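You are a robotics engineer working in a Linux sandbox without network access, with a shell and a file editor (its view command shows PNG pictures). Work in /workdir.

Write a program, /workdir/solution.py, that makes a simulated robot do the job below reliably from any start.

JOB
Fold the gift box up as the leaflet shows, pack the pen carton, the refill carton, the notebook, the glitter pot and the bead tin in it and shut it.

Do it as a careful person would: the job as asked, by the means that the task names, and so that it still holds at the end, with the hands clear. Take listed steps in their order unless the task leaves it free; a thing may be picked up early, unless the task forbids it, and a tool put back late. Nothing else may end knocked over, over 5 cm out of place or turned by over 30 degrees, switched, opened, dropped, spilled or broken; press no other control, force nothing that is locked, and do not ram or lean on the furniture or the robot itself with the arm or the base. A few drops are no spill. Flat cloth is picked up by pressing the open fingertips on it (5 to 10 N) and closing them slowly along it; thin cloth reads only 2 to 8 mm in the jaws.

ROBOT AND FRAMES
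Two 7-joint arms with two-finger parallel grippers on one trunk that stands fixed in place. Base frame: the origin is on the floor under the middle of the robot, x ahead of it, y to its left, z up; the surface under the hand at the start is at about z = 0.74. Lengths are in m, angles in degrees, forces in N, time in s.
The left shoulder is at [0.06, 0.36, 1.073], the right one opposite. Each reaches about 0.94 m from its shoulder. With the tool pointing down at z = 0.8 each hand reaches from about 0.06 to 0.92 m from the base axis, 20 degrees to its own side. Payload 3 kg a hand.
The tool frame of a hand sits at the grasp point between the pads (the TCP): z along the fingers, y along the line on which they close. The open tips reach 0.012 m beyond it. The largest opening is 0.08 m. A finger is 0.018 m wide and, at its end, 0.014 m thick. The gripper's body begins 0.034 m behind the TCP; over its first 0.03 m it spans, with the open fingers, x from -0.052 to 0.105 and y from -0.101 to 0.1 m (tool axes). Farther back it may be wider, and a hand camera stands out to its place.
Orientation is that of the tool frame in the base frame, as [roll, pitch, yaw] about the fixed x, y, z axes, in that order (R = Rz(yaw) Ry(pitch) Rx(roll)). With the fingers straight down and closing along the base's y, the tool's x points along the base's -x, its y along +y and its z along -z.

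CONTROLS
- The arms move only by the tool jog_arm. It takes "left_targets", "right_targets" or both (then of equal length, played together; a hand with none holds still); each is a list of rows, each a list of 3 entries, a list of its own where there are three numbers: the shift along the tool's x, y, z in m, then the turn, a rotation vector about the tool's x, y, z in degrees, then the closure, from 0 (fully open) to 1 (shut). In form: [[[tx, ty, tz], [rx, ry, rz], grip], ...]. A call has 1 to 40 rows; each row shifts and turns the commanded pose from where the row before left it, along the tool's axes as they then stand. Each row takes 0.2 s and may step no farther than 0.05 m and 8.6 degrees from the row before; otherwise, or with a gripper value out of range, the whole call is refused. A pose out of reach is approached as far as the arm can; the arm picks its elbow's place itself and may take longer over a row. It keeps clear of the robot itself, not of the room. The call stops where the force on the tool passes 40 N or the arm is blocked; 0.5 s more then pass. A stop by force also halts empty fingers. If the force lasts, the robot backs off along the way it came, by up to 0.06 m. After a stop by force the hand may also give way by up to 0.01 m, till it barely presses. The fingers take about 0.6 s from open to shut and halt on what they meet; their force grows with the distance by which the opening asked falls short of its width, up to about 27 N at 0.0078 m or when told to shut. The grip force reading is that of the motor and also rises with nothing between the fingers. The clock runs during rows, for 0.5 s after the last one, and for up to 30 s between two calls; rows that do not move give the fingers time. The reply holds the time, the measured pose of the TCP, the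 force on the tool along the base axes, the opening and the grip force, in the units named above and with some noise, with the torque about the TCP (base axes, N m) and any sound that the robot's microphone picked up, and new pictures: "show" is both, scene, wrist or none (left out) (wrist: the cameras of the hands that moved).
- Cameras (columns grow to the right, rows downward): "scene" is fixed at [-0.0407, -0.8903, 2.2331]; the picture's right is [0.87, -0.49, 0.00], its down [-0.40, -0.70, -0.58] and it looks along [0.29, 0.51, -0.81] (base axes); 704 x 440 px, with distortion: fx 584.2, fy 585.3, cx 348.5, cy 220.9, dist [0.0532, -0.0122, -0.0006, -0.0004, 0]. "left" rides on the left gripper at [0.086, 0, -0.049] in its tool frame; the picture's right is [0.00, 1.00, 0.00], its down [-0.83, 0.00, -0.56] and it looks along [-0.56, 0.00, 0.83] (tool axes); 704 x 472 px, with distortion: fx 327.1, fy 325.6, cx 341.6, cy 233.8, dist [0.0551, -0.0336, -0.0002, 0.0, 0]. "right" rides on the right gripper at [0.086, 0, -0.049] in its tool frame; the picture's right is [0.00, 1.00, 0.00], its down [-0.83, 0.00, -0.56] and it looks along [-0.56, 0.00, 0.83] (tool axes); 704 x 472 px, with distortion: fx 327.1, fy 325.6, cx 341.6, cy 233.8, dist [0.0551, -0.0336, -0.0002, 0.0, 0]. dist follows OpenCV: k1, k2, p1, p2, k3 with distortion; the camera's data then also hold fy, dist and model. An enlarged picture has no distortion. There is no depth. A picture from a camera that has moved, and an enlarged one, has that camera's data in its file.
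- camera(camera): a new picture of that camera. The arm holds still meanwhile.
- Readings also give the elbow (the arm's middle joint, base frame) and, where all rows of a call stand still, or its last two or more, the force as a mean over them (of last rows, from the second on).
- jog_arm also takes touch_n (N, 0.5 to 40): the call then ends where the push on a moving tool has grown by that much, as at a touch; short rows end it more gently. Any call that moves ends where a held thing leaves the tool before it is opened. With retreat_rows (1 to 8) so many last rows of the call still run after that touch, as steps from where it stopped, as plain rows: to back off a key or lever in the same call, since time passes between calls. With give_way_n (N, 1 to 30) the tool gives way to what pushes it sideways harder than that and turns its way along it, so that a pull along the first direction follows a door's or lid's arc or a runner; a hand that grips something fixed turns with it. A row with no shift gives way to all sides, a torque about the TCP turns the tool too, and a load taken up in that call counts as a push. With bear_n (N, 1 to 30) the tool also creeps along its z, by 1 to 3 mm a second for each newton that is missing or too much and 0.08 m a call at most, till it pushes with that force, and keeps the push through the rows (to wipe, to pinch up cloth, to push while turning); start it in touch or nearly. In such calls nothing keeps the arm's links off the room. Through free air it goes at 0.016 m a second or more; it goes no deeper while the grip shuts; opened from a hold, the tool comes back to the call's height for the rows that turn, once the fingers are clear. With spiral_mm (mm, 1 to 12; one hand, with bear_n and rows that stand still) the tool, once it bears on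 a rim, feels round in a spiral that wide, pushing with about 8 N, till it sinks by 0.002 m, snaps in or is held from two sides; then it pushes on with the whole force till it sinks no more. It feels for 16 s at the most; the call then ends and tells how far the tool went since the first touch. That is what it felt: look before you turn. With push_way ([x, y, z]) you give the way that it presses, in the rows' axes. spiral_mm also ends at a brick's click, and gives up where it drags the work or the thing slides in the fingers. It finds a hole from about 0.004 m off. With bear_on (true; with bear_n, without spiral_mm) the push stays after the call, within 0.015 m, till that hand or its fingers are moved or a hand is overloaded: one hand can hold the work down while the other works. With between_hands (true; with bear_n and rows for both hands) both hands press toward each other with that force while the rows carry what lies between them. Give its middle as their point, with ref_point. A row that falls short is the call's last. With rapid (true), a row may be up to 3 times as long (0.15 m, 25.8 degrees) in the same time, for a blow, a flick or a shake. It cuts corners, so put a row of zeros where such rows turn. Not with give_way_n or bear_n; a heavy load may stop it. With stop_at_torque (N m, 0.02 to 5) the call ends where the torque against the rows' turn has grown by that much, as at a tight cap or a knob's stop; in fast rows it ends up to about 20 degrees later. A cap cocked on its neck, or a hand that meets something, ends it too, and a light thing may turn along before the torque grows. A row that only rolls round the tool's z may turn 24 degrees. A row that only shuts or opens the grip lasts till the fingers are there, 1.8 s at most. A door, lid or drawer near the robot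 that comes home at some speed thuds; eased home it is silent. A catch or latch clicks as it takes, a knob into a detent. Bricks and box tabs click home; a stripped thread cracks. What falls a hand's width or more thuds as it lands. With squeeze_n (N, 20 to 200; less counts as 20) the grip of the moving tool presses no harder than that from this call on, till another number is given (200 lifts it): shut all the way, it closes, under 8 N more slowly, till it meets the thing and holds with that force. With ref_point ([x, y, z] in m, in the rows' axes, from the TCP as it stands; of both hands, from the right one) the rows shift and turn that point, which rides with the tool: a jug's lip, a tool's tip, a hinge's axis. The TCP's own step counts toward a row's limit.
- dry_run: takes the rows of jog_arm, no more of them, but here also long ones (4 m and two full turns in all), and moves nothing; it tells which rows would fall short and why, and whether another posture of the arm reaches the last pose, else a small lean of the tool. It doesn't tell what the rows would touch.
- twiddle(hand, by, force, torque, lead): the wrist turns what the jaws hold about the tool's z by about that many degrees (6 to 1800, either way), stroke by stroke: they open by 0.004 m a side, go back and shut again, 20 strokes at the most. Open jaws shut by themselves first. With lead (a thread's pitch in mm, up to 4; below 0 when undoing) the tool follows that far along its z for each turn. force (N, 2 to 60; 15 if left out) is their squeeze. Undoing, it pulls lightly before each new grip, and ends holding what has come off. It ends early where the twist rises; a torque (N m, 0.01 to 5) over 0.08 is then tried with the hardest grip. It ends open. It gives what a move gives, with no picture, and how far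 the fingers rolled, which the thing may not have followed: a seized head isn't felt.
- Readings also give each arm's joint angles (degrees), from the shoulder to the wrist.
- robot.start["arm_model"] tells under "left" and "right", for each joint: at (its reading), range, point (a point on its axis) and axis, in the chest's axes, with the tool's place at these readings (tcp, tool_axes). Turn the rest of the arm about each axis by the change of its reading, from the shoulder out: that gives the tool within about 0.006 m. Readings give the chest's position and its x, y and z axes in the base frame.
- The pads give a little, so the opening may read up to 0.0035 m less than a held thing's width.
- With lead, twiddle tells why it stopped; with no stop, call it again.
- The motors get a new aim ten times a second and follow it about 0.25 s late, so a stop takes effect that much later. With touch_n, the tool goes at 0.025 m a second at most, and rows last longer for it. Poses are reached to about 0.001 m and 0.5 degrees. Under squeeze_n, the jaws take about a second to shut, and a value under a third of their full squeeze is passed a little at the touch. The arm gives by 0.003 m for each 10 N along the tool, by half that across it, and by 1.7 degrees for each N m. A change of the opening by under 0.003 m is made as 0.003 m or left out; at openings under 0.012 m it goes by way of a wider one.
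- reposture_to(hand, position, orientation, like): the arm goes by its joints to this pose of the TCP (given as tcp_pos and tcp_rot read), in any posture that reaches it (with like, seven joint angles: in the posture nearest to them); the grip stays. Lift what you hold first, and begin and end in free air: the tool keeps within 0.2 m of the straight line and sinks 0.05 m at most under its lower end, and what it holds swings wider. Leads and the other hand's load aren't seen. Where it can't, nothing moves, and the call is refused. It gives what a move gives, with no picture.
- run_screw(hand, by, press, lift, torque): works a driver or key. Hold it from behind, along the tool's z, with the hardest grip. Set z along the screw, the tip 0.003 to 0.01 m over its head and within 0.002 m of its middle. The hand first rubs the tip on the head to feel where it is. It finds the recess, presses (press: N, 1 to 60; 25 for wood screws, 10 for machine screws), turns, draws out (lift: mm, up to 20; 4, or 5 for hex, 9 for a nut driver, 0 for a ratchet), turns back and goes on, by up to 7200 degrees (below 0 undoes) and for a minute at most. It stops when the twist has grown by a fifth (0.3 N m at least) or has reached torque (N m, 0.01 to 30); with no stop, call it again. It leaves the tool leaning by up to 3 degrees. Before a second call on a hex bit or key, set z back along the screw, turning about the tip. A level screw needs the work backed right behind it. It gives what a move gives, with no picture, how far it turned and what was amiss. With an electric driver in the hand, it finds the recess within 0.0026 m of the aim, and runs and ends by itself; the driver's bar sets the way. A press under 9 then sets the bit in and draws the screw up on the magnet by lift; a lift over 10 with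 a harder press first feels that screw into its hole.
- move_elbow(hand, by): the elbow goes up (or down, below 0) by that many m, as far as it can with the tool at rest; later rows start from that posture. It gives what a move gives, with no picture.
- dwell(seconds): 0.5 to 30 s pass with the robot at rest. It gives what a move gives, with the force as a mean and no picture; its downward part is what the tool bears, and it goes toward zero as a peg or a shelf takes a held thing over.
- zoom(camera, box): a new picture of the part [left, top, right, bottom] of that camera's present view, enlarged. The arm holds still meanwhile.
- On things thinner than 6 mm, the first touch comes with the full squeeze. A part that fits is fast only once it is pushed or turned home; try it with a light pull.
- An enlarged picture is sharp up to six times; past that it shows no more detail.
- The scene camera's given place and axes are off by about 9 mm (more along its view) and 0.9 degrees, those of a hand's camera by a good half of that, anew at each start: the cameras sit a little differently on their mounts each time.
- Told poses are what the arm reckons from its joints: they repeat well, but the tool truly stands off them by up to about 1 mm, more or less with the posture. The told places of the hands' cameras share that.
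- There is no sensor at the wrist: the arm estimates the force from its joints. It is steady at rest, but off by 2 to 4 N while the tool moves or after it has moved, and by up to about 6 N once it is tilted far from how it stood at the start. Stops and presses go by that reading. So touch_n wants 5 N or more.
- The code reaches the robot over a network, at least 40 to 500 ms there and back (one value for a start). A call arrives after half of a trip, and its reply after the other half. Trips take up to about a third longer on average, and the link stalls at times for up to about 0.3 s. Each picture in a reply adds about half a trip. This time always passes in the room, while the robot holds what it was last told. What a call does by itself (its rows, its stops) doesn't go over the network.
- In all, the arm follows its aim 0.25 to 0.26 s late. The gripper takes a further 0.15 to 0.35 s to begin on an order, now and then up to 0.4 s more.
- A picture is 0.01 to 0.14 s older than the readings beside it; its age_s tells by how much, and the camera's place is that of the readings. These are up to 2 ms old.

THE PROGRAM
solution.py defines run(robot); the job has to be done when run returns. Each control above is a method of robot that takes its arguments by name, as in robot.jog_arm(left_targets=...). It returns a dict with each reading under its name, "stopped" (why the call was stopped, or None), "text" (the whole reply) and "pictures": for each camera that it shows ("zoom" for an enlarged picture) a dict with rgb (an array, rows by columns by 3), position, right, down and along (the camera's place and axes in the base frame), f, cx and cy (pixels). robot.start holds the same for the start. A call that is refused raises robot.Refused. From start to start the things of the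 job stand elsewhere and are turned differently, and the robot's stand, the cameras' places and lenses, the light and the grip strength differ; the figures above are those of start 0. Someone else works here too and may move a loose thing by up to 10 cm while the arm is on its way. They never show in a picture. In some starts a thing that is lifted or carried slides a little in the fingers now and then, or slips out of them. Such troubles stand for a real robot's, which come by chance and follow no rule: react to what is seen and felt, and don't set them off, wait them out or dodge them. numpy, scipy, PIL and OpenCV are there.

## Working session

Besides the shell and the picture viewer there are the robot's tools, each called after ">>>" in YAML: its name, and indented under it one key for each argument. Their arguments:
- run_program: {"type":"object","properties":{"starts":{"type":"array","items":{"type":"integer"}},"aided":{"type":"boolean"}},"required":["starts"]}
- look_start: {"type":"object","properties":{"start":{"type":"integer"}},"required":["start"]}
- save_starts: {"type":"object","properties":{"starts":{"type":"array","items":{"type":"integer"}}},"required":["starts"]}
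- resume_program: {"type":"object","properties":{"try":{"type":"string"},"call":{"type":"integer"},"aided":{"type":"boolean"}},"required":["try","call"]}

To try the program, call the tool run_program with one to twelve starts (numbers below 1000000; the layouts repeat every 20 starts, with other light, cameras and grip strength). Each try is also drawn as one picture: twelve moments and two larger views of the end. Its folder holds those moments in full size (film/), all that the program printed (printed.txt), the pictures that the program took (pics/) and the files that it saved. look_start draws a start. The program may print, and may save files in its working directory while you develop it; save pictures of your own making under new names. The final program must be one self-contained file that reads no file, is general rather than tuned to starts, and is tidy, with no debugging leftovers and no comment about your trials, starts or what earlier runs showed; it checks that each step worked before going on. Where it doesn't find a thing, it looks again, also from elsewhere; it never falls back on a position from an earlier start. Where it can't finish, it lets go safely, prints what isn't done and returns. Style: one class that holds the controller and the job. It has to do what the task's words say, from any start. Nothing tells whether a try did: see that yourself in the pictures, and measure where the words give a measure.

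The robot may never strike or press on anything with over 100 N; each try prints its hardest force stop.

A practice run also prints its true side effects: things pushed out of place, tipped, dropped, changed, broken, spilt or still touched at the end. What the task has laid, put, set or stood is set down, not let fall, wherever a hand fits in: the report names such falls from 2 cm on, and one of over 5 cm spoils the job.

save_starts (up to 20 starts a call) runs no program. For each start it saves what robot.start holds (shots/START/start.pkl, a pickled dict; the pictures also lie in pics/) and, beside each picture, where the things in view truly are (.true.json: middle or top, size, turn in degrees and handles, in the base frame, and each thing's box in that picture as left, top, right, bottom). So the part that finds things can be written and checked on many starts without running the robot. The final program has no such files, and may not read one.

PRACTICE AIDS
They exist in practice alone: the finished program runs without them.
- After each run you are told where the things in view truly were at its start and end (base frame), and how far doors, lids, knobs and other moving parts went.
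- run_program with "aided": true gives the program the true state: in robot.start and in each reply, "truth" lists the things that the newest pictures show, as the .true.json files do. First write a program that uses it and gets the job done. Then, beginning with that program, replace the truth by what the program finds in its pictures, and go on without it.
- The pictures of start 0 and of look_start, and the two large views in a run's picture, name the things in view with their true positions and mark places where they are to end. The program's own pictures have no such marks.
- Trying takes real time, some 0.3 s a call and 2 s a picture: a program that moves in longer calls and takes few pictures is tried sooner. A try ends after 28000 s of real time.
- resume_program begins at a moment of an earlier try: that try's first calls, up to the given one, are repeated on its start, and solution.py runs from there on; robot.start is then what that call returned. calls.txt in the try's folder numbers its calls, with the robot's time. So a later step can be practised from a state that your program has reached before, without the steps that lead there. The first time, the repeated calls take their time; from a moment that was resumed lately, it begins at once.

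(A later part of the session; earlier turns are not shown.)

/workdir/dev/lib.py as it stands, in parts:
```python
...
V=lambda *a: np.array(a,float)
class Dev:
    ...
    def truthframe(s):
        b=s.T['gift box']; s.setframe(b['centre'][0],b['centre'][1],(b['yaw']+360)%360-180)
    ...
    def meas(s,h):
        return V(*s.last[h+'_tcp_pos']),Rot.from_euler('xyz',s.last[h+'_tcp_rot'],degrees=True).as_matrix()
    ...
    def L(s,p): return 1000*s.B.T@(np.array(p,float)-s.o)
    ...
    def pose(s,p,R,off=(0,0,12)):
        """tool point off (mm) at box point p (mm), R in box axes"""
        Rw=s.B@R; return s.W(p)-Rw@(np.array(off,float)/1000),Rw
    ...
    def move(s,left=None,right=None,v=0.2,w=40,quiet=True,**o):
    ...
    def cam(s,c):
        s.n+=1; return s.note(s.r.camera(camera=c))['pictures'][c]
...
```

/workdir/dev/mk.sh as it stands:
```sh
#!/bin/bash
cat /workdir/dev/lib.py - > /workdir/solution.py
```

```bash
cd /workdir; cat >> dev/lib.py <<'E'
class Hinge:
    """u outward, t along, z up (mm); cam=+1: camera on the +t side (t = z x u)"""
    def __init__(s,d,hand,p,udir,cam,name,z0=0):
        s.d=d; s.h=hand; s.p=V(p[0],p[1],z0); s.u=V(udir[0],udir[1],0); s.t=np.cross(V(0,0,1),s.u); s.name=name
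        x=s.t*cam; z=V(0,0,-1); y=np.cross(z,x); s.R0=np.stack([x,y,z],1); s.s=float(np.sign(y@s.u))
    def P(s,u,z,phi,yoff=0,wc=None,t=0,zoff=12):
        """tool point yoff outward of the centre on the tip plane at (u,z); phi>0 leans the top inward"""
        R=Rot.from_rotvec(-s.t*phi,degrees=True).as_matrix()@s.R0
        return s.d.pose(s.p+s.u*u+s.t*t+V(0,0,z),R,(0,s.s*yoff,zoff))+((None if wc is None else float(np.clip(1-wc/80,0,1))),)
    def uz(s,yoff):
        p,R=s.d.meas(s.h); q=s.d.L(p+R@V(0,s.s*yoff,12)/1000)-s.p; return V(q@s.u,q[2])
    def st(s,tag):
        d=s.d; w=d.last[s.h+'_width']*1000; F=d.B.T@V(*d.last[s.h+'_wrist_force']); b=d.T['gift box']
        print(tag,'n',d.n,'A',s.uz(w/2).round(1),'B',s.uz(-w/2).round(1),'w',round(w,1),'f',d.last[s.h+'_finger_force'],'F',V(F@s.u,F[2]).round(1),'ang',d.T.get('gift box '+s.name,{}).get('now'),'box',d.L(b['centre']).round(0),round((b['yaw']-d.yaw+360)%360-180,1),b['tilt'])
E
dev/mk.sh <<'E'
def lift(H,L,thmax,short=5.5,deep=11,dbg=True):
    d=H.d; h=H.h; mv=lambda way,**o:d.move(**{h:way},**o)
    ub=L+3-80
    mv([H.P(ub,40,-0.4,-40,80),H.P(ub,6,-0.4,-40,80)]); d.cam(h)
    mv([H.P(ub,2.9-deep,-0.4,-40,80)],v=0.015); H.st('press')
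    w=L-ub; wc=w-short-2
    mv([H.P(ub,2.9-deep,-0.4,-w/2,wc)]*3); H.st('squeeze')
    w0=d.last[h+'_width']*1000; A=H.uz(w0/2); B=H.uz(-w0/2); sh=w0-wc
    hinge=V(A[0]-L,1.45); C=V(B[0]-13,2.9)
    way=[]
    for th in np.arange(2,thmax+1,2.):
        t=np.radians(th); E=hinge+V(np.cos(t),np.sin(t))*L+V(-np.sin(t),np.cos(t))*(A[1]-1.45)
        D=E-C; n=np.linalg.norm(D); phi=np.degrees(np.arctan2(D[1],D[0])-np.arcsin(min(1,th/10)*-1.3/n)); w=n-13
        if w-wc<short-1.2: wc-=3.1
        way.append(H.P(E[0],E[1]-deep+1.0,phi+1.6,w/2,wc))
        if dbg and th%8==0: mv(way,v=0.1,w=20); H.st(f'{th} wc {wc:.1f} w {w:.1f}'); way=[]
    if way: mv(way,v=0.1,w=20); H.st('end')
    mv([H.P(E[0],E[1],phi,w/2,wc),H.P(E[0]+4,E[1],phi,w/2+4,w+8)]+[H.P(E[0]+4,E[1],phi,w/2+4,w+8)]*3,v=0.03); H.st('open')
    mv([H.P(E[0]+10,E[1]+25,phi,w/2+4,80)],v=0.05); H.st('up')
def run(robot):
    d=Dev(robot)
    H=Hinge(d,'right',(-91.5,0),(-1,0),1,'right side')
    lift(H,47.5,56)
E
```

```text
(no output)
```

>>> run_program:
  starts: [10]
  aided: true

```text
start 10: the program ran to its end; ended at 24 s after 13 calls; force stops 2, the hardest at 40 N; side effects: none; picture: runs/014_start10/film.png
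truly, at the start (base frame, m): gift box middle [0.576, -0.201, 0.741], turned 178.0 degrees; pen carton middle [0.607, 0.142, 0.768], turned -171.0 degrees; gift box inside top [0.576, -0.203, 0.743], turned 178.0 degrees; refill carton middle [0.606, 0.2, 0.766], turned -168.0 degrees; notebook middle [0.625, 0.298, 0.766], turned -165.0 degrees; glitter pot middle [0.539, 0.256, 0.767], turned -169.0 degrees; bead tin middle [0.524, 0.329, 0.767], turned -169.0 degrees; gift box left side middle [0.692, -0.205, 0.741], turned to 0.0 degrees (shut 90.0, open 0.0); gift box left front ear middle [0.696, -0.083, 0.741], turned to -0.0 degrees (shut 90.0, open 0.0); gift box front wall middle [0.581, -0.08, 0.741], turned to -0.0 degrees (shut 90.0, open 0.0); gift box wall top middle [0.582, -0.053, 0.741], turned to -0.0 degrees (shut 90.0, open 0.0); gift box inner wall middle [0.582, -0.026, 0.741], turned to 0.0 degrees (shut 90.0, open 0.0); gift box leaflet middle [0.902, -0.201, 0.873], turned -90.0 degrees; gift box left back ear middle [0.688, -0.325, 0.741], turned to 0.0 degrees (shut 90.0, open 0.0); gift box back wall middle [0.572, -0.322, 0.741], turned to -0.0 degrees (shut 90.0, open 0.0); order board middle [0.587, 0.245, 0.749], turned -169.0 degrees
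truly, at the end (base frame, m): gift box middle [0.59, -0.202, 0.741], turned 177.0 degrees; pen carton middle [0.607, 0.142, 0.768], turned -171.0 degrees; gift box inside top [0.59, -0.204, 0.743], turned 177.0 degrees; refill carton middle [0.606, 0.2, 0.766], turned -168.0 degrees; notebook middle [0.625, 0.298, 0.766], turned -165.0 degrees; glitter pot middle [0.539, 0.256, 0.767], turned -169.0 degrees; bead tin middle [0.524, 0.329, 0.767], turned -169.0 degrees; gift box right side middle [0.475, -0.196, 0.742], turned to 0.5 degrees (shut 90.0, open 0.0); gift box right back ear middle [0.469, -0.316, 0.742], turned to 0.6 degrees (shut 90.0, open 0.0); gift box right front ear middle [0.482, -0.074, 0.742], turned to 0.0 degrees (shut 90.0, open 0.0); gift box back wall middle [0.584, -0.323, 0.742], turned to 0.0 degrees (shut 90.0, open 0.0); gift box front wall middle [0.597, -0.082, 0.742], turned to 0.2 degrees (shut 90.0, open 0.0); gift box wall top middle [0.599, -0.054, 0.742], turned to -0.0 degrees (shut 90.0, open 0.0); gift box inner wall middle [0.6, -0.028, 0.742], turned to -0.0 degrees (shut 90.0, open 0.0); gift box left side middle [0.706, -0.209, 0.742], turned to 0.0 degrees (shut 90.0, open 0.0); gift box right lid wing middle [0.472, -0.436, 0.742], turned to 0.1 degrees (shut 90.0, open 0.0)
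truly, parts that move: gift box left side turns from 90 (shut) to 0 (open) degrees: 0 at the start, 0 to 0 on the way, 0 at the end; gift box left front ear turns from 90 (shut) to 0 (open) degrees: -0 at the start, -0 to -0 on the way, -0 at the end; gift box front wall turns from 90 (shut) to 0 (open) degrees: -0 at the start, -0 to 0.3 on the way, 0.2 at the end; gift box wall top turns from 90 (shut) to 0 (open) degrees: -0 at the start, -0 to -0 on the way, -0 at the end; gift box inner wall turns from 90 (shut) to 0 (open) degrees: 0 at the start, 0 to 0 on the way, -0 at the end; gift box left back ear turns from 90 (shut) to 0 (open) degrees: 0 at the start, 0 to 0.1 on the way, 0.1 at the end; gift box back wall turns from 90 (shut) to 0 (open) degrees: -0 at the start, -0 to 0.1 on the way, 0 at the end; gift box right side turns from 90 (shut) to 0 (open) degrees: 0 at the start, 0 to 0.5 on the way, 0.5 at the end
  call 3 right off by 0.0102
press n 3 A [48.8  0.7] B [-30.2   2.9] w 79.0 f 0.0 F [ 7.7 25.2] ang 0.0 box [1. 0. 1.] 0.0 0
  call 4 stopped: stopped in row 3 (right hand): the force on the tool passed its limit at 40 N (the readings are from after the stop); the commanded pose is now the measured one
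squeeze n 4 A [42.5  1.1] B [-26.7   3.4] w 69.2 f 0.1 F [-1.1  0.5] ang 0.2 box [ 6. -1.  1.] 0.0 0
  call 5 stopped: stopped in row 2 (right hand): the force on the tool passed its limit at 40 N (the readings are from after the stop); the commanded pose is now the measured one
8.0 wc 63.3 w 68.9 n 5 A [39.4  2.4] B [-29.2   3.4] w 68.6 f 0.0 F [-1.1  0. ] ang 0.4 box [12. -1.  1.] -1.0 0
  call 6 right off by 0.0111
16.0 wc 63.3 w 68.2 n 6 A [34.  12.8] B [-28.3   3.6] w 62.9 f 0.0 F [-0.6 24.4] ang 0.4 box [11. -1.  1.] -1.0 0
  call 7 right off by 0.0105
24.0 wc 60.2 w 67.1 n 7 A [29.8 17.6] B [-27.8   4.2] w 59.2 f 0.0 F [-2.5 20.1] ang 0.4 box [10. -1.  1.] -1.0 0
  call 8 right off by 0.0103
32.0 wc 60.2 w 65.7 n 8 A [27.9 23.4] B [-28.1   5.2] w 58.8 f 0.1 F [-1.6 21.7] ang 0.4 box [10. -1.  1.] -1.0 0
  call 9 right off by 0.0098
40.0 wc 57.1 w 63.9 n 9 A [25.2 28.4] B [-28.2   6.2] w 57.8 f 0.0 F [-0.1 22.6] ang 0.4 box [10. -1.  1.] -1.0 0
  call 10 right off by 0.0097
48.0 wc 57.1 w 61.7 n 10 A [21.7 33.5] B [-28.9   7. ] w 57.1 f 0.0 F [ 1.6 24.4] ang 0.4 box [10. -1.  1.] -1.0 0
  call 11 right off by 0.0098
56.0 wc 54.0 w 59.2 n 11 A [15.  36.9] B [-28.7   8.5] w 52.1 f 0.1 F [-2.4 21.2] ang 0.4 box [10. -1.  1.] -1.0 0
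  call 12 right off by 0.0041
open n 12 A [25.  43.9] B [-30.1   9.4] w 65.0 f 0.1 F [ 3. 14.] ang 0.5 box [12. -1.  1.] -1.0 0
up n 13 A [37.4 68.6] B [-30.   25.4] w 80.0 f 0.0 F [ 0.1 -0.1] ang 0.5 box [14. -1.  1.] -1.0 0
```

```bash
cd /workdir; cat > dev/f1.py <<'E'
def edge(L,th,off):
    t=np.radians(th); return V(0,1.45)+V(np.cos(t),np.sin(t))*L+V(-np.sin(t),np.cos(t))*off
def lift(H,L,th0,thmax,short=4.5,deep=8,dbg=8):
    d=H.d; h=H.h; mv=lambda way,**o:d.move(**{h:way},**o)
    first=th0==0
    E0=edge(L,th0,-1.45); ub=E0[0]+3.5-80; ph=-2.0 if first else 0
    mv([H.P(ub,40,ph,-40,80),H.P(ub,7,ph,-40,80)]); 
    mv([H.P(ub,1.5,ph,-40,80)],v=0.01); H.st('press')
    w=E0[0]-ub; wc=w-2.5
    mv([H.P(ub,1.5,ph,-w/2,wc)]*3); H.st('take up')
    w0=d.last[h+'_width']*1000; B=H.uz(-w0/2); ph=-0.7 if first else 1
    mv([H.P(B[0],2.9-deep,ph,-w0/2,wc)],v=0.015); H.st('press')
    wc=min(wc-3.1,w0-short-1)
    mv([H.P(B[0],2.9-deep,ph,-w0/2+0.5,wc)]*3); H.st('squeeze')
    w0=d.last[h+'_width']*1000; A=H.uz(w0/2); B=H.uz(-w0/2)
    off=A[1]-1.45 if first else -1.45
    E0=edge(L,th0,off); sh=V(A[0]-E0[0],0); hh=E0[1]-A[1]; C=V(B[0]-13,2.9)
    way=[]
    for th in np.arange(th0+2,thmax+1,2.):
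        E=edge(L,th,off)+sh
        D=E-C; n=np.linalg.norm(D); phi=np.degrees(np.arctan2(D[1],D[0])-np.arcsin((hh-min(1,(th-th0)/10)*1.3)/n)); w=np.sqrt(n*n-hh*hh)-13
        if w-wc<short-1.5: wc-=3.1
        way.append(H.P(E[0],E[1]-deep+0.8,phi+1.3*min(1,(th-th0)/4),w/2,wc,zoff=12-hh))
        if dbg and (th-th0)%dbg==0: mv(way,v=0.1,w=20); H.st(f'{th} wc {wc:.1f} w {w:.1f}'); way=[]
    if way: mv(way,v=0.1,w=20); H.st('end')
    mv([H.P(E[0],E[1],phi,w/2,wc,zoff=12-hh),H.P(E[0]+2,E[1]+3,phi,w/2,80,zoff=12-hh)]+[H.P(E[0]+2,E[1]+3,phi,w/2,80,zoff=12-hh)]*3,v=0.03); H.st('open')
    mv([H.P(E[0]+10,E[1]+25,phi,w/2+4,80)],v=0.05); H.st('up')
E
(cat dev/f1.py; cat <<'E'
def run(robot):
    d=Dev(robot)
    H=Hinge(d,'right',(-91.5,0),(-1,0),1,'right side')
    d.move(right=[H.P(0,80,0,0,80)]); d.cam('right')
    lift(H,47.5,0,48)
    d.cam('right')
E
) | dev/mk.sh
```

```text
(no output)
```

>>> run_program:
  starts: [10]
  aided: true

```text
start 10: the program ran to its end; ended at 27 s after 16 calls; force stops 0; side effects: none; picture: runs/015_start10/film.png
truly, at the start (base frame, m): gift box middle [0.576, -0.201, 0.741], turned 178.0 degrees; pen carton middle [0.607, 0.142, 0.768], turned -171.0 degrees; gift box inside top [0.576, -0.203, 0.743], turned 178.0 degrees; refill carton middle [0.606, 0.2, 0.766], turned -168.0 degrees; notebook middle [0.625, 0.298, 0.766], turned -165.0 degrees; glitter pot middle [0.539, 0.256, 0.767], turned -169.0 degrees; bead tin middle [0.524, 0.329, 0.767], turned -169.0 degrees; gift box left side middle [0.692, -0.205, 0.741], turned to 0.0 degrees (shut 90.0, open 0.0); gift box left front ear middle [0.696, -0.083, 0.741], turned to -0.0 degrees (shut 90.0, open 0.0); gift box front wall middle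 [0.581, -0.08, 0.741], turned to -0.0 degrees (shut 90.0, open 0.0); gift box wall top middle [0.582, -0.053, 0.741], turned to -0.0 degrees (shut 90.0, open 0.0); gift box inner wall middle [0.582, -0.026, 0.741], turned to 0.0 degrees (shut 90.0, open 0.0); gift box leaflet middle [0.902, -0.201, 0.873], turned -90.0 degrees; gift box left back ear middle [0.688, -0.325, 0.741], turned to 0.0 degrees (shut 90.0, open 0.0); gift box back wall middle [0.572, -0.322, 0.741], turned to -0.0 degrees (shut 90.0, open 0.0); order board middle [0.587, 0.245, 0.749], turned -169.0 degrees
truly, at the end (base frame, m): gift box middle [0.589, -0.202, 0.741], turned 177.0 degrees; pen carton middle [0.607, 0.142, 0.768], turned -171.0 degrees; gift box inside top [0.589, -0.204, 0.743], turned 177.0 degrees; refill carton middle [0.606, 0.2, 0.766], turned -168.0 degrees; notebook middle [0.625, 0.298, 0.766], turned -165.0 degrees; glitter pot middle [0.539, 0.256, 0.767], turned -169.0 degrees; bead tin middle [0.524, 0.329, 0.767], turned -169.0 degrees; gift box right side middle [0.475, -0.196, 0.75], turned to 19.3 degrees (shut 90.0, open 0.0); gift box right back ear middle [0.469, -0.316, 0.749], turned to 0.1 degrees (shut 90.0, open 0.0); gift box right front ear middle [0.481, -0.074, 0.75], turned to 0.1 degrees (shut 90.0, open 0.0); gift box back wall middle [0.583, -0.323, 0.742], turned to 0.0 degrees (shut 90.0, open 0.0); gift box front wall middle [0.595, -0.081, 0.742], turned to 0.1 degrees (shut 90.0, open 0.0); gift box wall top middle [0.597, -0.054, 0.742], turned to -0.0 degrees (shut 90.0, open 0.0); gift box inner wall middle [0.598, -0.027, 0.742], turned to -0.0 degrees (shut 90.0, open 0.0); gift box left side middle [0.705, -0.208, 0.742], turned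 to 0.1 degrees (shut 90.0, open 0.0); gift box right lid wing middle [0.472, -0.436, 0.742], turned to 0.1 degrees (shut 90.0, open 0.0)
truly, parts that move: gift box left side turns from 90 (shut) to 0 (open) degrees: 0 at the start, 0 to 0.1 on the way, 0.1 at the end; gift box left front ear turns from 90 (shut) to 0 (open) degrees: -0 at the start, -0 to -0 on the way, -0 at the end; gift box front wall turns from 90 (shut) to 0 (open) degrees: -0 at the start, -0 to 0.1 on the way, 0.1 at the end; gift box wall top turns from 90 (shut) to 0 (open) degrees: -0 at the start, -0 to -0 on the way, -0 at the end; gift box inner wall turns from 90 (shut) to 0 (open) degrees: 0 at the start, 0 to 0 on the way, -0 at the end; gift box left back ear turns from 90 (shut) to 0 (open) degrees: 0 at the start, 0 to 0.1 on the way, 0.1 at the end; gift box back wall turns from 90 (shut) to 0 (open) degrees: -0 at the start, -0 to 0.1 on the way, 0 at the end; gift box right side turns from 90 (shut) to 0 (open) degrees: 0 at the start, 0 to 46.1 on the way, 19.3 at the end
press n 4 A [50.9  0.6] B [-29.1   3.2] w 80.0 f 0.1 F [1.3 5.5] ang 0.0 box [0. 0. 1.] 0.0 0
take up n 5 A [46.2  0.8] B [-27.6   3.2] w 73.8 f 0.1 F [1.9 5.7] ang 0.0 box [2. 0. 1.] 0.0 0
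  call 6 right off by 0.0075
press n 6 A [46.1  0.8] B [-27.7   3. ] w 73.8 f 0.0 F [ 5.5 18.3] ang 0.0 box [2. 0. 1.] 0.0 0
  call 7 right off by 0.0076
squeeze n 7 A [42.5  0.9] B [-27.    2.9] w 69.6 f 4.3 F [ 6.8 17.4] ang 0.1 box [ 5. -1.  1.] 0.0 0
  call 8 right off by 0.0081
8.0 wc 65.2 w 69.3 n 8 A [41.2  7. ] B [-27.7   3.2] w 69.0 f 9.2 F [ 7.4 18.7] ang 7.6 box [ 6. -1.  1.] 0.0 0
  call 9 right off by 0.0077
16.0 wc 65.2 w 68.6 n 9 A [39.5 12.7] B [-28.4   3.7] w 68.5 f 7.5 F [ 4.8 17.8] ang 14.5 box [ 6. -1.  1.] 0.0 0
  call 10 right off by 0.0074
24.0 wc 62.1 w 67.6 n 10 A [37.1 18.9] B [-28.8   4.3] w 67.5 f 12.9 F [ 5.5 18.5] ang 22.4 box [ 7. -1.  1.] 0.0 0
  call 11 right off by 0.0077
32.0 wc 62.1 w 66.1 n 11 A [34.1 25.2] B [-28.9   5.5] w 66.0 f 9.1 F [ 5.5 18.9] ang 30.7 box [ 7. -1.  1.] 0.0 0
  call 12 right off by 0.0079
40.0 wc 59.0 w 64.3 n 12 A [30.2 31. ] B [-26.9   6.9] w 62.0 f 7.4 F [ 8.3 24.6] ang 38.7 box [ 7. -1.  1.] 0.0 0
  call 13 right off by 0.0077
48.0 wc 59.0 w 62.1 n 13 A [25.8 35.5] B [-27.6   7.8] w 60.2 f 2.7 F [ 8.3 22. ] ang 46.1 box [ 7. -1.  1.] 0.0 0
open n 14 A [37.  45.1] B [-33.1   9. ] w 78.9 f 0.0 F [2.5 5.6] ang 19.3 box [13. -1.  1.] -1.0 0
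up n 15 A [41.3 63.3] B [-29.7  26.4] w 80.0 f 0.0 F [ 0.6 -0.8] ang 19.3 box [13. -1.  1.] -1.0 0
```

```bash
cd /workdir; cat >> dev/f1.py <<'E'
def pinch_pose(H,th,r,wc,dz=0.5):
    t=np.radians(th); return H.P(r*np.cos(t),1.45+dz+r*np.sin(t),th-90,0,wc)
def arc(H,a,b,r,wc,step=4): 
    return [pinch_pose(H,x,r,wc) for x in np.linspace(a,b,int(abs(b-a)/step)+2)[1:]]
E
(cat dev/f1.py; cat <<'E'
def run(robot):
    d=Dev(robot); 
    H=Hinge(d,'right',(-91.5,0),(-1,0),1,'right side')
    lift(H,47.5,19,73,short=3.5,deep=6,dbg=18)
    d.cam('right')
    d.truthframe()
    th=d.T['gift box right side']['now']
    mv=lambda way,**o:d.move(right=way,**o)
    mv([H.P(30,60,-28,0,50),H.P(22,18,-28,0,50)]); H.st('over')
    mv([H.P(15,24,-28,0,0)]*6,v=0.02); H.st('pinch')
    mv([pinch_pose(H,62,28,0)],v=0.02); H.st('pinch')
    for a,b in ((62,90),(60,110),(80,122)):
        mv(arc(H,a,b,28,0),v=0.05,w=20) ; H.st(b)
        mv(arc(H,b,b-25,28,0),v=0.05,w=20)
        mv([pinch_pose(H,b-25,28,40)]*4); H.st('free')
        mv([pinch_pose(H,max(60,d.T['gift box right side']['now']),28,40)]); 
        mv([pinch_pose(H,max(60,d.T['gift box right side']['now']),28,0)]*5); 
    d.cam('right')
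E
) | dev/mk.sh
```

```text
(no output)
```

>>> resume_program:
  try: "015_start10"
  call: 16
  aided: true

```text
start 10: the program ran to its end; ended at 102 s after 30 calls; force stops 2, the hardest at 41 N; side effects: gift box right side is still touched; picture: runs/016_start10/film.png
truly, at the start (base frame, m): gift box middle [0.576, -0.201, 0.741], turned 178.0 degrees; pen carton middle [0.607, 0.142, 0.768], turned -171.0 degrees; gift box inside top [0.576, -0.203, 0.743], turned 178.0 degrees; refill carton middle [0.606, 0.2, 0.766], turned -168.0 degrees; notebook middle [0.625, 0.298, 0.766], turned -165.0 degrees; glitter pot middle [0.539, 0.256, 0.767], turned -169.0 degrees; bead tin middle [0.524, 0.329, 0.767], turned -169.0 degrees; gift box left side middle [0.692, -0.205, 0.741], turned to 0.0 degrees (shut 90.0, open 0.0); gift box left front ear middle [0.696, -0.083, 0.741], turned to -0.0 degrees (shut 90.0, open 0.0); gift box front wall middle [0.581, -0.08, 0.741], turned to -0.0 degrees (shut 90.0, open 0.0); gift box wall top middle [0.582, -0.053, 0.741], turned to -0.0 degrees (shut 90.0, open 0.0); gift box inner wall middle [0.582, -0.026, 0.741], turned to 0.0 degrees (shut 90.0, open 0.0); gift box leaflet middle [0.902, -0.201, 0.873], turned -90.0 degrees; gift box left back ear middle [0.688, -0.325, 0.741], turned to 0.0 degrees (shut 90.0, open 0.0); gift box back wall middle [0.572, -0.322, 0.741], turned to -0.0 degrees (shut 90.0, open 0.0); order board middle [0.587, 0.245, 0.749], turned -169.0 degrees
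truly, at the end (base frame, m): gift box middle [0.619, -0.196, 0.741], turned 177.0 degrees; pen carton middle [0.607, 0.142, 0.768], turned -171.0 degrees; gift box inside top [0.619, -0.198, 0.743], turned 177.0 degrees; refill carton middle [0.606, 0.2, 0.766], turned -168.0 degrees; notebook middle [0.625, 0.298, 0.766], turned -165.0 degrees; glitter pot middle [0.539, 0.256, 0.767], turned -169.0 degrees; bead tin middle [0.524, 0.329, 0.767], turned -169.0 degrees; gift box right side middle [0.51, -0.191, 0.758], turned to 42.4 degrees (shut 90.0, open 0.0); gift box right back ear middle [0.504, -0.311, 0.758], turned to 0.1 degrees (shut 90.0, open 0.0); gift box right front ear middle [0.516, -0.068, 0.758], turned to 0.1 degrees (shut 90.0, open 0.0); gift box back wall middle [0.613, -0.317, 0.741], turned to 0.0 degrees (shut 90.0, open 0.0); gift box front wall middle [0.625, -0.075, 0.742], turned to 0.0 degrees (shut 90.0, open 0.0); gift box wall top middle [0.626, -0.048, 0.742], turned to -0.0 degrees (shut 90.0, open 0.0); gift box inner wall middle [0.628, -0.021, 0.742], turned to -0.0 degrees (shut 90.0, open 0.0); gift box right lid wing middle [0.501, -0.43, 0.742], turned to 0.1 degrees (shut 90.0, open 0.0); gift box left side middle [0.734, -0.202, 0.742], turned to 0.6 degrees (shut 90.0, open 0.0)
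truly, parts that move: gift box left side turns from 90 (shut) to 0 (open) degrees: 0 at the start, 0 to 0.6 on the way, 0.6 at the end; gift box left front ear turns from 90 (shut) to 0 (open) degrees: -0 at the start, -0 to -0 on the way, -0 at the end; gift box front wall turns from 90 (shut) to 0 (open) degrees: -0 at the start, -0 to 0.2 on the way, 0 at the end; gift box wall top turns from 90 (shut) to 0 (open) degrees: -0 at the start, -0 to -0 on the way, -0 at the end; gift box inner wall turns from 90 (shut) to 0 (open) degrees: 0 at the start, 0 to 0 on the way, -0 at the end; gift box left back ear turns from 90 (shut) to 0 (open) degrees: 0 at the start, 0 to 0.2 on the way, 0.2 at the end; gift box back wall turns from 90 (shut) to 0 (open) degrees: -0 at the start, -0 to 0.2 on the way, 0 at the end; gift box right side turns from 90 (shut) to 0 (open) degrees: 0 at the start, 0 to 89.6 on the way, 42.4 at the end
press n 2 A [48.   2.7] B [-31.7   3.1] w 79.7 f 0.1 F [1.3 4.4] ang 19.3 box [1. 0. 1.] 0.0 0
take up n 3 A [44.6  2.5] B [-29.9   3.1] w 74.5 f 2.2 F [1.2 2.7] ang 19.4 box [1. 0. 1.] 0.0 0
  call 4 right off by 0.0056
press n 4 A [43.8  3. ] B [-30.6   3.2] w 74.4 f 2.0 F [ 6.  15.6] ang 19.9 box [1. 0. 1.] 0.0 0
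  call 5 right off by 0.0057
squeeze n 5 A [43.1  3.1] B [-30.9   3.3] w 74.0 f 9.9 F [ 4.6 13.3] ang 20.0 box [2. 0. 1.] 0.0 0
  call 6 right off by 0.0063
37.0 wc 66.9 w 70.6 n 6 A [37.  16.6] B [-30.8   4.4] w 68.9 f 4.3 F [ 4.8 16.6] ang 38.4 box [3. 0. 1.] 0.0 0
  call 7 right off by 0.0066
55.0 wc 60.7 w 65.1 n 7 A [27.8 27.9] B [-31.5   6.8] w 62.9 f 5.7 F [ 3.2 17.3] ang 57.0 box [4. 0. 1.] 0.0 0
  call 8 stopped: stopped in row 9 (right hand): the force on the tool passed its limit at 40 N (the readings are from after the stop); the commanded pose is now the measured one
73.0 wc 54.5 w 57.6 n 8 A [20.4 39.3] B [-35.6   9.2] w 63.6 f 0.1 F [1.7 7.9] ang 34.6 box [8. 0. 1.] 0.0 0
open n 9 A [29.8 45.2] B [-39.1   8.4] w 78.1 f 0.0 F [ 1.9 13.3] ang 34.4 box [14.  1.  1.] 0.0 0
up n 10 A [30.1 73.9] B [-39.9  35.3] w 80.0 f 0.0 F [-1.2 -1. ] ang 34.4 box [14.  1.  1.] 0.0 0
over n 12 A [45.5  7. ] B [ 1.3 29.6] w 49.7 f 0.0 F [2.6 6.4] ang 34.4 box [0. 0. 1.] 0.0 0
pinch n 13 A [17.5 23.5] B [12.5 26.2] w 5.7 f 24.8 F [-0.7  3.8] ang 46.1 box [10. -0.  1.] -1.0 0
pinch n 14 A [14.7 26.2] B [10.7 28.4] w 4.6 f 25.1 F [-1.2  2.7] ang 50.8 box [10. -0.  1.] -1.0 0
  call 15 right off by 0.0053
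90 n 15 A [ 0.2 34.9] B [-3.7 34.9] w 3.9 f 25.0 F [-1.9 14.6] ang 80.4 box [9. 0. 1.] -1.0 0
  call 17 right off by 0.0045
free n 17 A [29.4 23.3] B [-6.1 40.5] w 39.5 f 0.0 F [-1.  -1.4] ang 39.9 box [9. 0. 1.] -1.0 0
  call 20 right off by 0.01
110 n 20 A [-10.4  38.6] B [-16.4  36.4] w 6.4 f 25.5 F [-2.4 25.3] ang 87.6 box [17.  3.  1.] 0.0 0
  call 22 right off by 0.0084
free n 22 A [18.5 35.3] B [-20.9  39.9] w 39.6 f 0.0 F [-0.3 -0.7] ang 44.6 box [19.  2.  2.] -1.0 0
  call 25 stopped: stopped in row 16 (right hand): the force on the tool passed its limit at 41 N (the readings are from after the stop); the commanded pose is now the measured one
122 n 25 A [-13.5  42. ] B [-18.5  39.7] w 5.5 f 24.3 F [-1.1  5.6] ang 89.6 box [18.  7.  1.] 0.0 0
  call 26 right off by 0.0092
  call 27 right off by 0.0105
free n 27 A [14.8 42.1] B [-25.1  37.9] w 40.2 f 0.0 F [-1.  -0.8] ang 48.5 box [19.  6.  1.] 0.0 0
```

```bash
cd /workdir; cat > dev/f2.py <<'E'
def contact(L,th,C,hh,pmax=30):
    """lean and opening at which the outer pad touches the flap at angle th; C: heel of the inner finger"""
    t=np.radians(th); a=V(np.cos(t),np.sin(t)); n=V(np.sin(t),-np.cos(t)); O=V(0,1.45)+1.45*n
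    D=O+L*a-C; r=np.linalg.norm(D)
    phi=min(pmax,np.degrees(np.arctan2(D[1],D[0])-np.arcsin(hh/r))) if th<100 else pmax
    p=np.radians(phi); e=V(np.cos(p),np.sin(p)); k=V(-np.sin(p),np.cos(p))
    hE=D@k
    h=min(hE,17) if th<phi+90 else -1.3
    rr=(h-(O-C)@k)/(a@k) if h!=hE else L
    return phi,(O+rr*a-C)@e-13
def anchored(H,C,phi,w,deep,wc):
    p=np.radians(phi); lift=max(0,1.3*np.cos(p)-8*np.sin(p)) if phi<9 else 0
    return H.P(C[0],C[1]+lift-deep,phi+0.1*deep+0.5,-w/2-13,wc,zoff=10.7)
def sweep(H,L,th0,thmax,ub=None,short=2.5,deep=4,dbg=0,pmax=29):
    d=H.d; h=H.h; mv=lambda way,**o:d.move(**{h:way},**o)
    E0=edge(L,th0,-1.45); ub=max(E0[0]+4-80,ub or -99)
    ph=max(0,np.degrees(np.arctan2(E0[1]-2.9-14,E0[0]-ub)))
    C=V(ub-13,2.9)
    mv([anchored(H,C,ph,80,-45,80),anchored(H,C,ph,80,-4,80)])
    mv([anchored(H,C,ph,80,deep,80)],v=0.01); H.st('press')
    p=np.radians(ph); hh=(E0-C)@V(-np.sin(p),np.cos(p))
    wc=80; way=[]; th=th0; prev=(ph,80)
    plan=[]
    while th<thmax:
        phi,w=contact(L,th,C,hh,pmax)
        k=int(max(abs(w-prev[1])/1.0,abs(phi-prev[0])/1.5))
        if k>=1 or th+0.5>=thmax:
            for i in range(1,max(k,1)+1): plan.append((th,prev[0]+(phi-prev[0])*i/max(k,1),prev[1]+(w-prev[1])*i/max(k,1)))
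            prev=(phi,w)
        th+=0.5
    nxt=th0+dbg
    for i,(th,phi,w) in enumerate(plan):
        if plan[min(i+1,len(plan)-1)][2]-wc<short-1.5: wc-=3.1
        way.append(anchored(H,C,phi,w,deep,wc))
        if dbg and th>=nxt: 
            r=mv(way,v=0.1,w=20); H.st(f'{th} phi {phi:.0f} wc {wc:.1f} w {w:.1f}'); way=[]; nxt+=dbg
            if r['stopped']: break
    if way: mv(way,v=0.1,w=20); H.st(f'end {th} phi {phi:.0f} wc {wc:.1f} w {w:.1f}')
    return C,phi,w,wc
E
(cat dev/f1.py dev/f2.py; cat <<'E'
def run(robot):
    d=Dev(robot); 
    H=Hinge(d,'right',(-91.5,0),(-1,0),1,'right side')
    C,phi,w,wc=sweep(H,47.5,19,140,dbg=15)
    d.cam('right')
    mv=lambda way,**o:d.move(right=way,**o)
    mv([anchored(H,C,phi,w,-2,wc)],v=0.02); H.st('unload')
    mv([anchored(H,C+V(0,30),phi,w,-2,wc+10),anchored(H,C+V(0,60),phi,w,-2,60)],v=0.03); H.st('up')
    d.cam('right')
E
) | dev/mk.sh
```

```text
(no output)
```

>>> resume_program:
  try: "015_start10"
  call: 16
  aided: true

```text
start 10: the program ran to its end; ended at 63 s after 14 calls; force stops 0; side effects: none; picture: runs/017_start10/film.png
truly, at the start (base frame, m): gift box middle [0.576, -0.201, 0.741], turned 178.0 degrees; pen carton middle [0.607, 0.142, 0.768], turned -171.0 degrees; gift box inside top [0.576, -0.203, 0.743], turned 178.0 degrees; refill carton middle [0.606, 0.2, 0.766], turned -168.0 degrees; notebook middle [0.625, 0.298, 0.766], turned -165.0 degrees; glitter pot middle [0.539, 0.256, 0.767], turned -169.0 degrees; bead tin middle [0.524, 0.329, 0.767], turned -169.0 degrees; gift box left side middle [0.692, -0.205, 0.741], turned to 0.0 degrees (shut 90.0, open 0.0); gift box left front ear middle [0.696, -0.083, 0.741], turned to -0.0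 degrees (shut 90.0, open 0.0); gift box front wall middle [0.581, -0.08, 0.741], turned to -0.0 degrees (shut 90.0, open 0.0); gift box wall top middle [0.582, -0.053, 0.741], turned to -0.0 degrees (shut 90.0, open 0.0); gift box inner wall middle [0.582, -0.026, 0.741], turned to 0.0 degrees (shut 90.0, open 0.0); gift box leaflet middle [0.902, -0.201, 0.873], turned -90.0 degrees; gift box left back ear middle [0.688, -0.325, 0.741], turned to 0.0 degrees (shut 90.0, open 0.0); gift box back wall middle [0.572, -0.322, 0.741], turned to -0.0 degrees (shut 90.0, open 0.0); order board middle [0.587, 0.245, 0.749], turned -169.0 degrees
truly, at the end (base frame, m): gift box middle [0.617, -0.205, 0.741], turned 176.0 degrees; pen carton middle [0.607, 0.142, 0.768], turned -171.0 degrees; gift box inside top [0.617, -0.207, 0.743], turned 176.0 degrees; refill carton middle [0.606, 0.2, 0.766], turned -168.0 degrees; notebook middle [0.625, 0.298, 0.766], turned -165.0 degrees; glitter pot middle [0.539, 0.256, 0.767], turned -169.0 degrees; bead tin middle [0.524, 0.329, 0.767], turned -169.0 degrees; gift box right side middle [0.505, -0.197, 0.753], turned to 28.4 degrees (shut 90.0, open 0.0); gift box right back ear middle [0.496, -0.317, 0.753], turned to 0.1 degrees (shut 90.0, open 0.0); gift box right front ear middle [0.514, -0.075, 0.753], turned to 0.1 degrees (shut 90.0, open 0.0); gift box back wall middle [0.608, -0.325, 0.741], turned to 0.0 degrees (shut 90.0, open 0.0); gift box front wall middle [0.626, -0.085, 0.742], turned to 0.1 degrees (shut 90.0, open 0.0); gift box wall top middle [0.628, -0.057, 0.742], turned to 0.0 degrees (shut 90.0, open 0.0); gift box inner wall middle [0.63, -0.03, 0.742], turned to 0.0 degrees (shut 90.0, open 0.0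); gift box left side middle [0.733, -0.214, 0.742], turned to 0.2 degrees (shut 90.0, open 0.0); gift box left back ear middle [0.723, -0.334, 0.742], turned to 0.2 degrees (shut 90.0, open 0.0)
truly, parts that move: gift box left side turns from 90 (shut) to 0 (open) degrees: 0 at the start, 0 to 0.2 on the way, 0.2 at the end; gift box left front ear turns from 90 (shut) to 0 (open) degrees: -0 at the start, -0 to -0 on the way, -0 at the end; gift box front wall turns from 90 (shut) to 0 (open) degrees: -0 at the start, -0 to 0.1 on the way, 0.1 at the end; gift box wall top turns from 90 (shut) to 0 (open) degrees: -0 at the start, -0 to -0 on the way, 0 at the end; gift box inner wall turns from 90 (shut) to 0 (open) degrees: 0 at the start, 0 to 0 on the way, 0 at the end; gift box left back ear turns from 90 (shut) to 0 (open) degrees: 0 at the start, 0 to 0.2 on the way, 0.2 at the end; gift box back wall turns from 90 (shut) to 0 (open) degrees: -0 at the start, -0 to 0.1 on the way, 0 at the end; gift box right side turns from 90 (shut) to 0 (open) degrees: 19.3 at the start, 19.3 to 57.6 on the way, 28.4 at the end
press n 2 A [48.4  3.5] B [-31.4   3.3] w 79.8 f 0.1 F [1.1 6.9] ang 19.3 box [1. 0. 1.] 0.0 0
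34.0 phi 8 wc 70.7 w 73.2 n 3 A [40.6 13.3] B [-30.2   4.1] w 71.4 f 2.6 F [1.8 9.3] ang 31.2 box [3. 1. 1.] 0.0 0
51.0 phi 16 wc 64.5 w 68.3 n 4 A [32.5 24. ] B [-31.1   6.1] w 66.0 f 2.9 F [2.4 9. ] ang 46.6 box [4. 1. 1.] 0.0 0
65.0 phi 23 wc 58.3 w 62.8 n 5 A [24.2 30.8] B [-30.8   7.7] w 59.7 f 4.4 F [ 4.5 13.2] ang 57.6 box [6. 0. 1.] 0.0 0
  call 6 right off by 0.004
79.5 phi 29 wc 52.1 w 55.8 n 6 A [14.3 34.7] B [-30.7   9.4] w 51.7 f 0.0 F [ 2.7 11.9] ang 46.9 box [20. -1.  1.] -1.0 0
94.0 phi 29 wc 39.7 w 44.4 n 7 A [ 5.5 29. ] B [-29.9   9.1] w 40.6 f 0.0 F [ 3.2 10.8] ang 28.5 box [27. -2.  1.] -1.0 0
109.0 phi 29 wc 30.4 w 32.9 n 8 A [-3.3 23.7] B [-30.1   8.6] w 30.7 f 0.0 F [ 4.8 13.6] ang 28.4 box [28. -2.  1.] -1.0 0
126.0 phi 29 wc 21.1 w 23.3 n 9 A [-13.6  18.4] B [-30.3   8.9] w 19.2 f 0.1 F [ 3.6 12.9] ang 28.4 box [28. -2.  1.] -1.0 0
139.5 phi 29 wc 14.9 w 18.1 n 10 A [-18.1  15.7] B [-30.   9.] w 13.7 f 0.0 F [ 3.  10.8] ang 28.4 box [28. -2.  1.] -1.0 0
unload n 12 A [-16.9  17.7] B [-30.3  10.3] w 15.3 f 0.1 F [-1.1 -0.6] ang 28.4 box [28. -2.  1.] -1.0 0
up n 13 A [ 2.9 88.5] B [-49.9  59.3] w 60.3 f 0.1 F [-0.7 -0.1] ang 28.4 box [28. -2.  1.] -1.0 0
```

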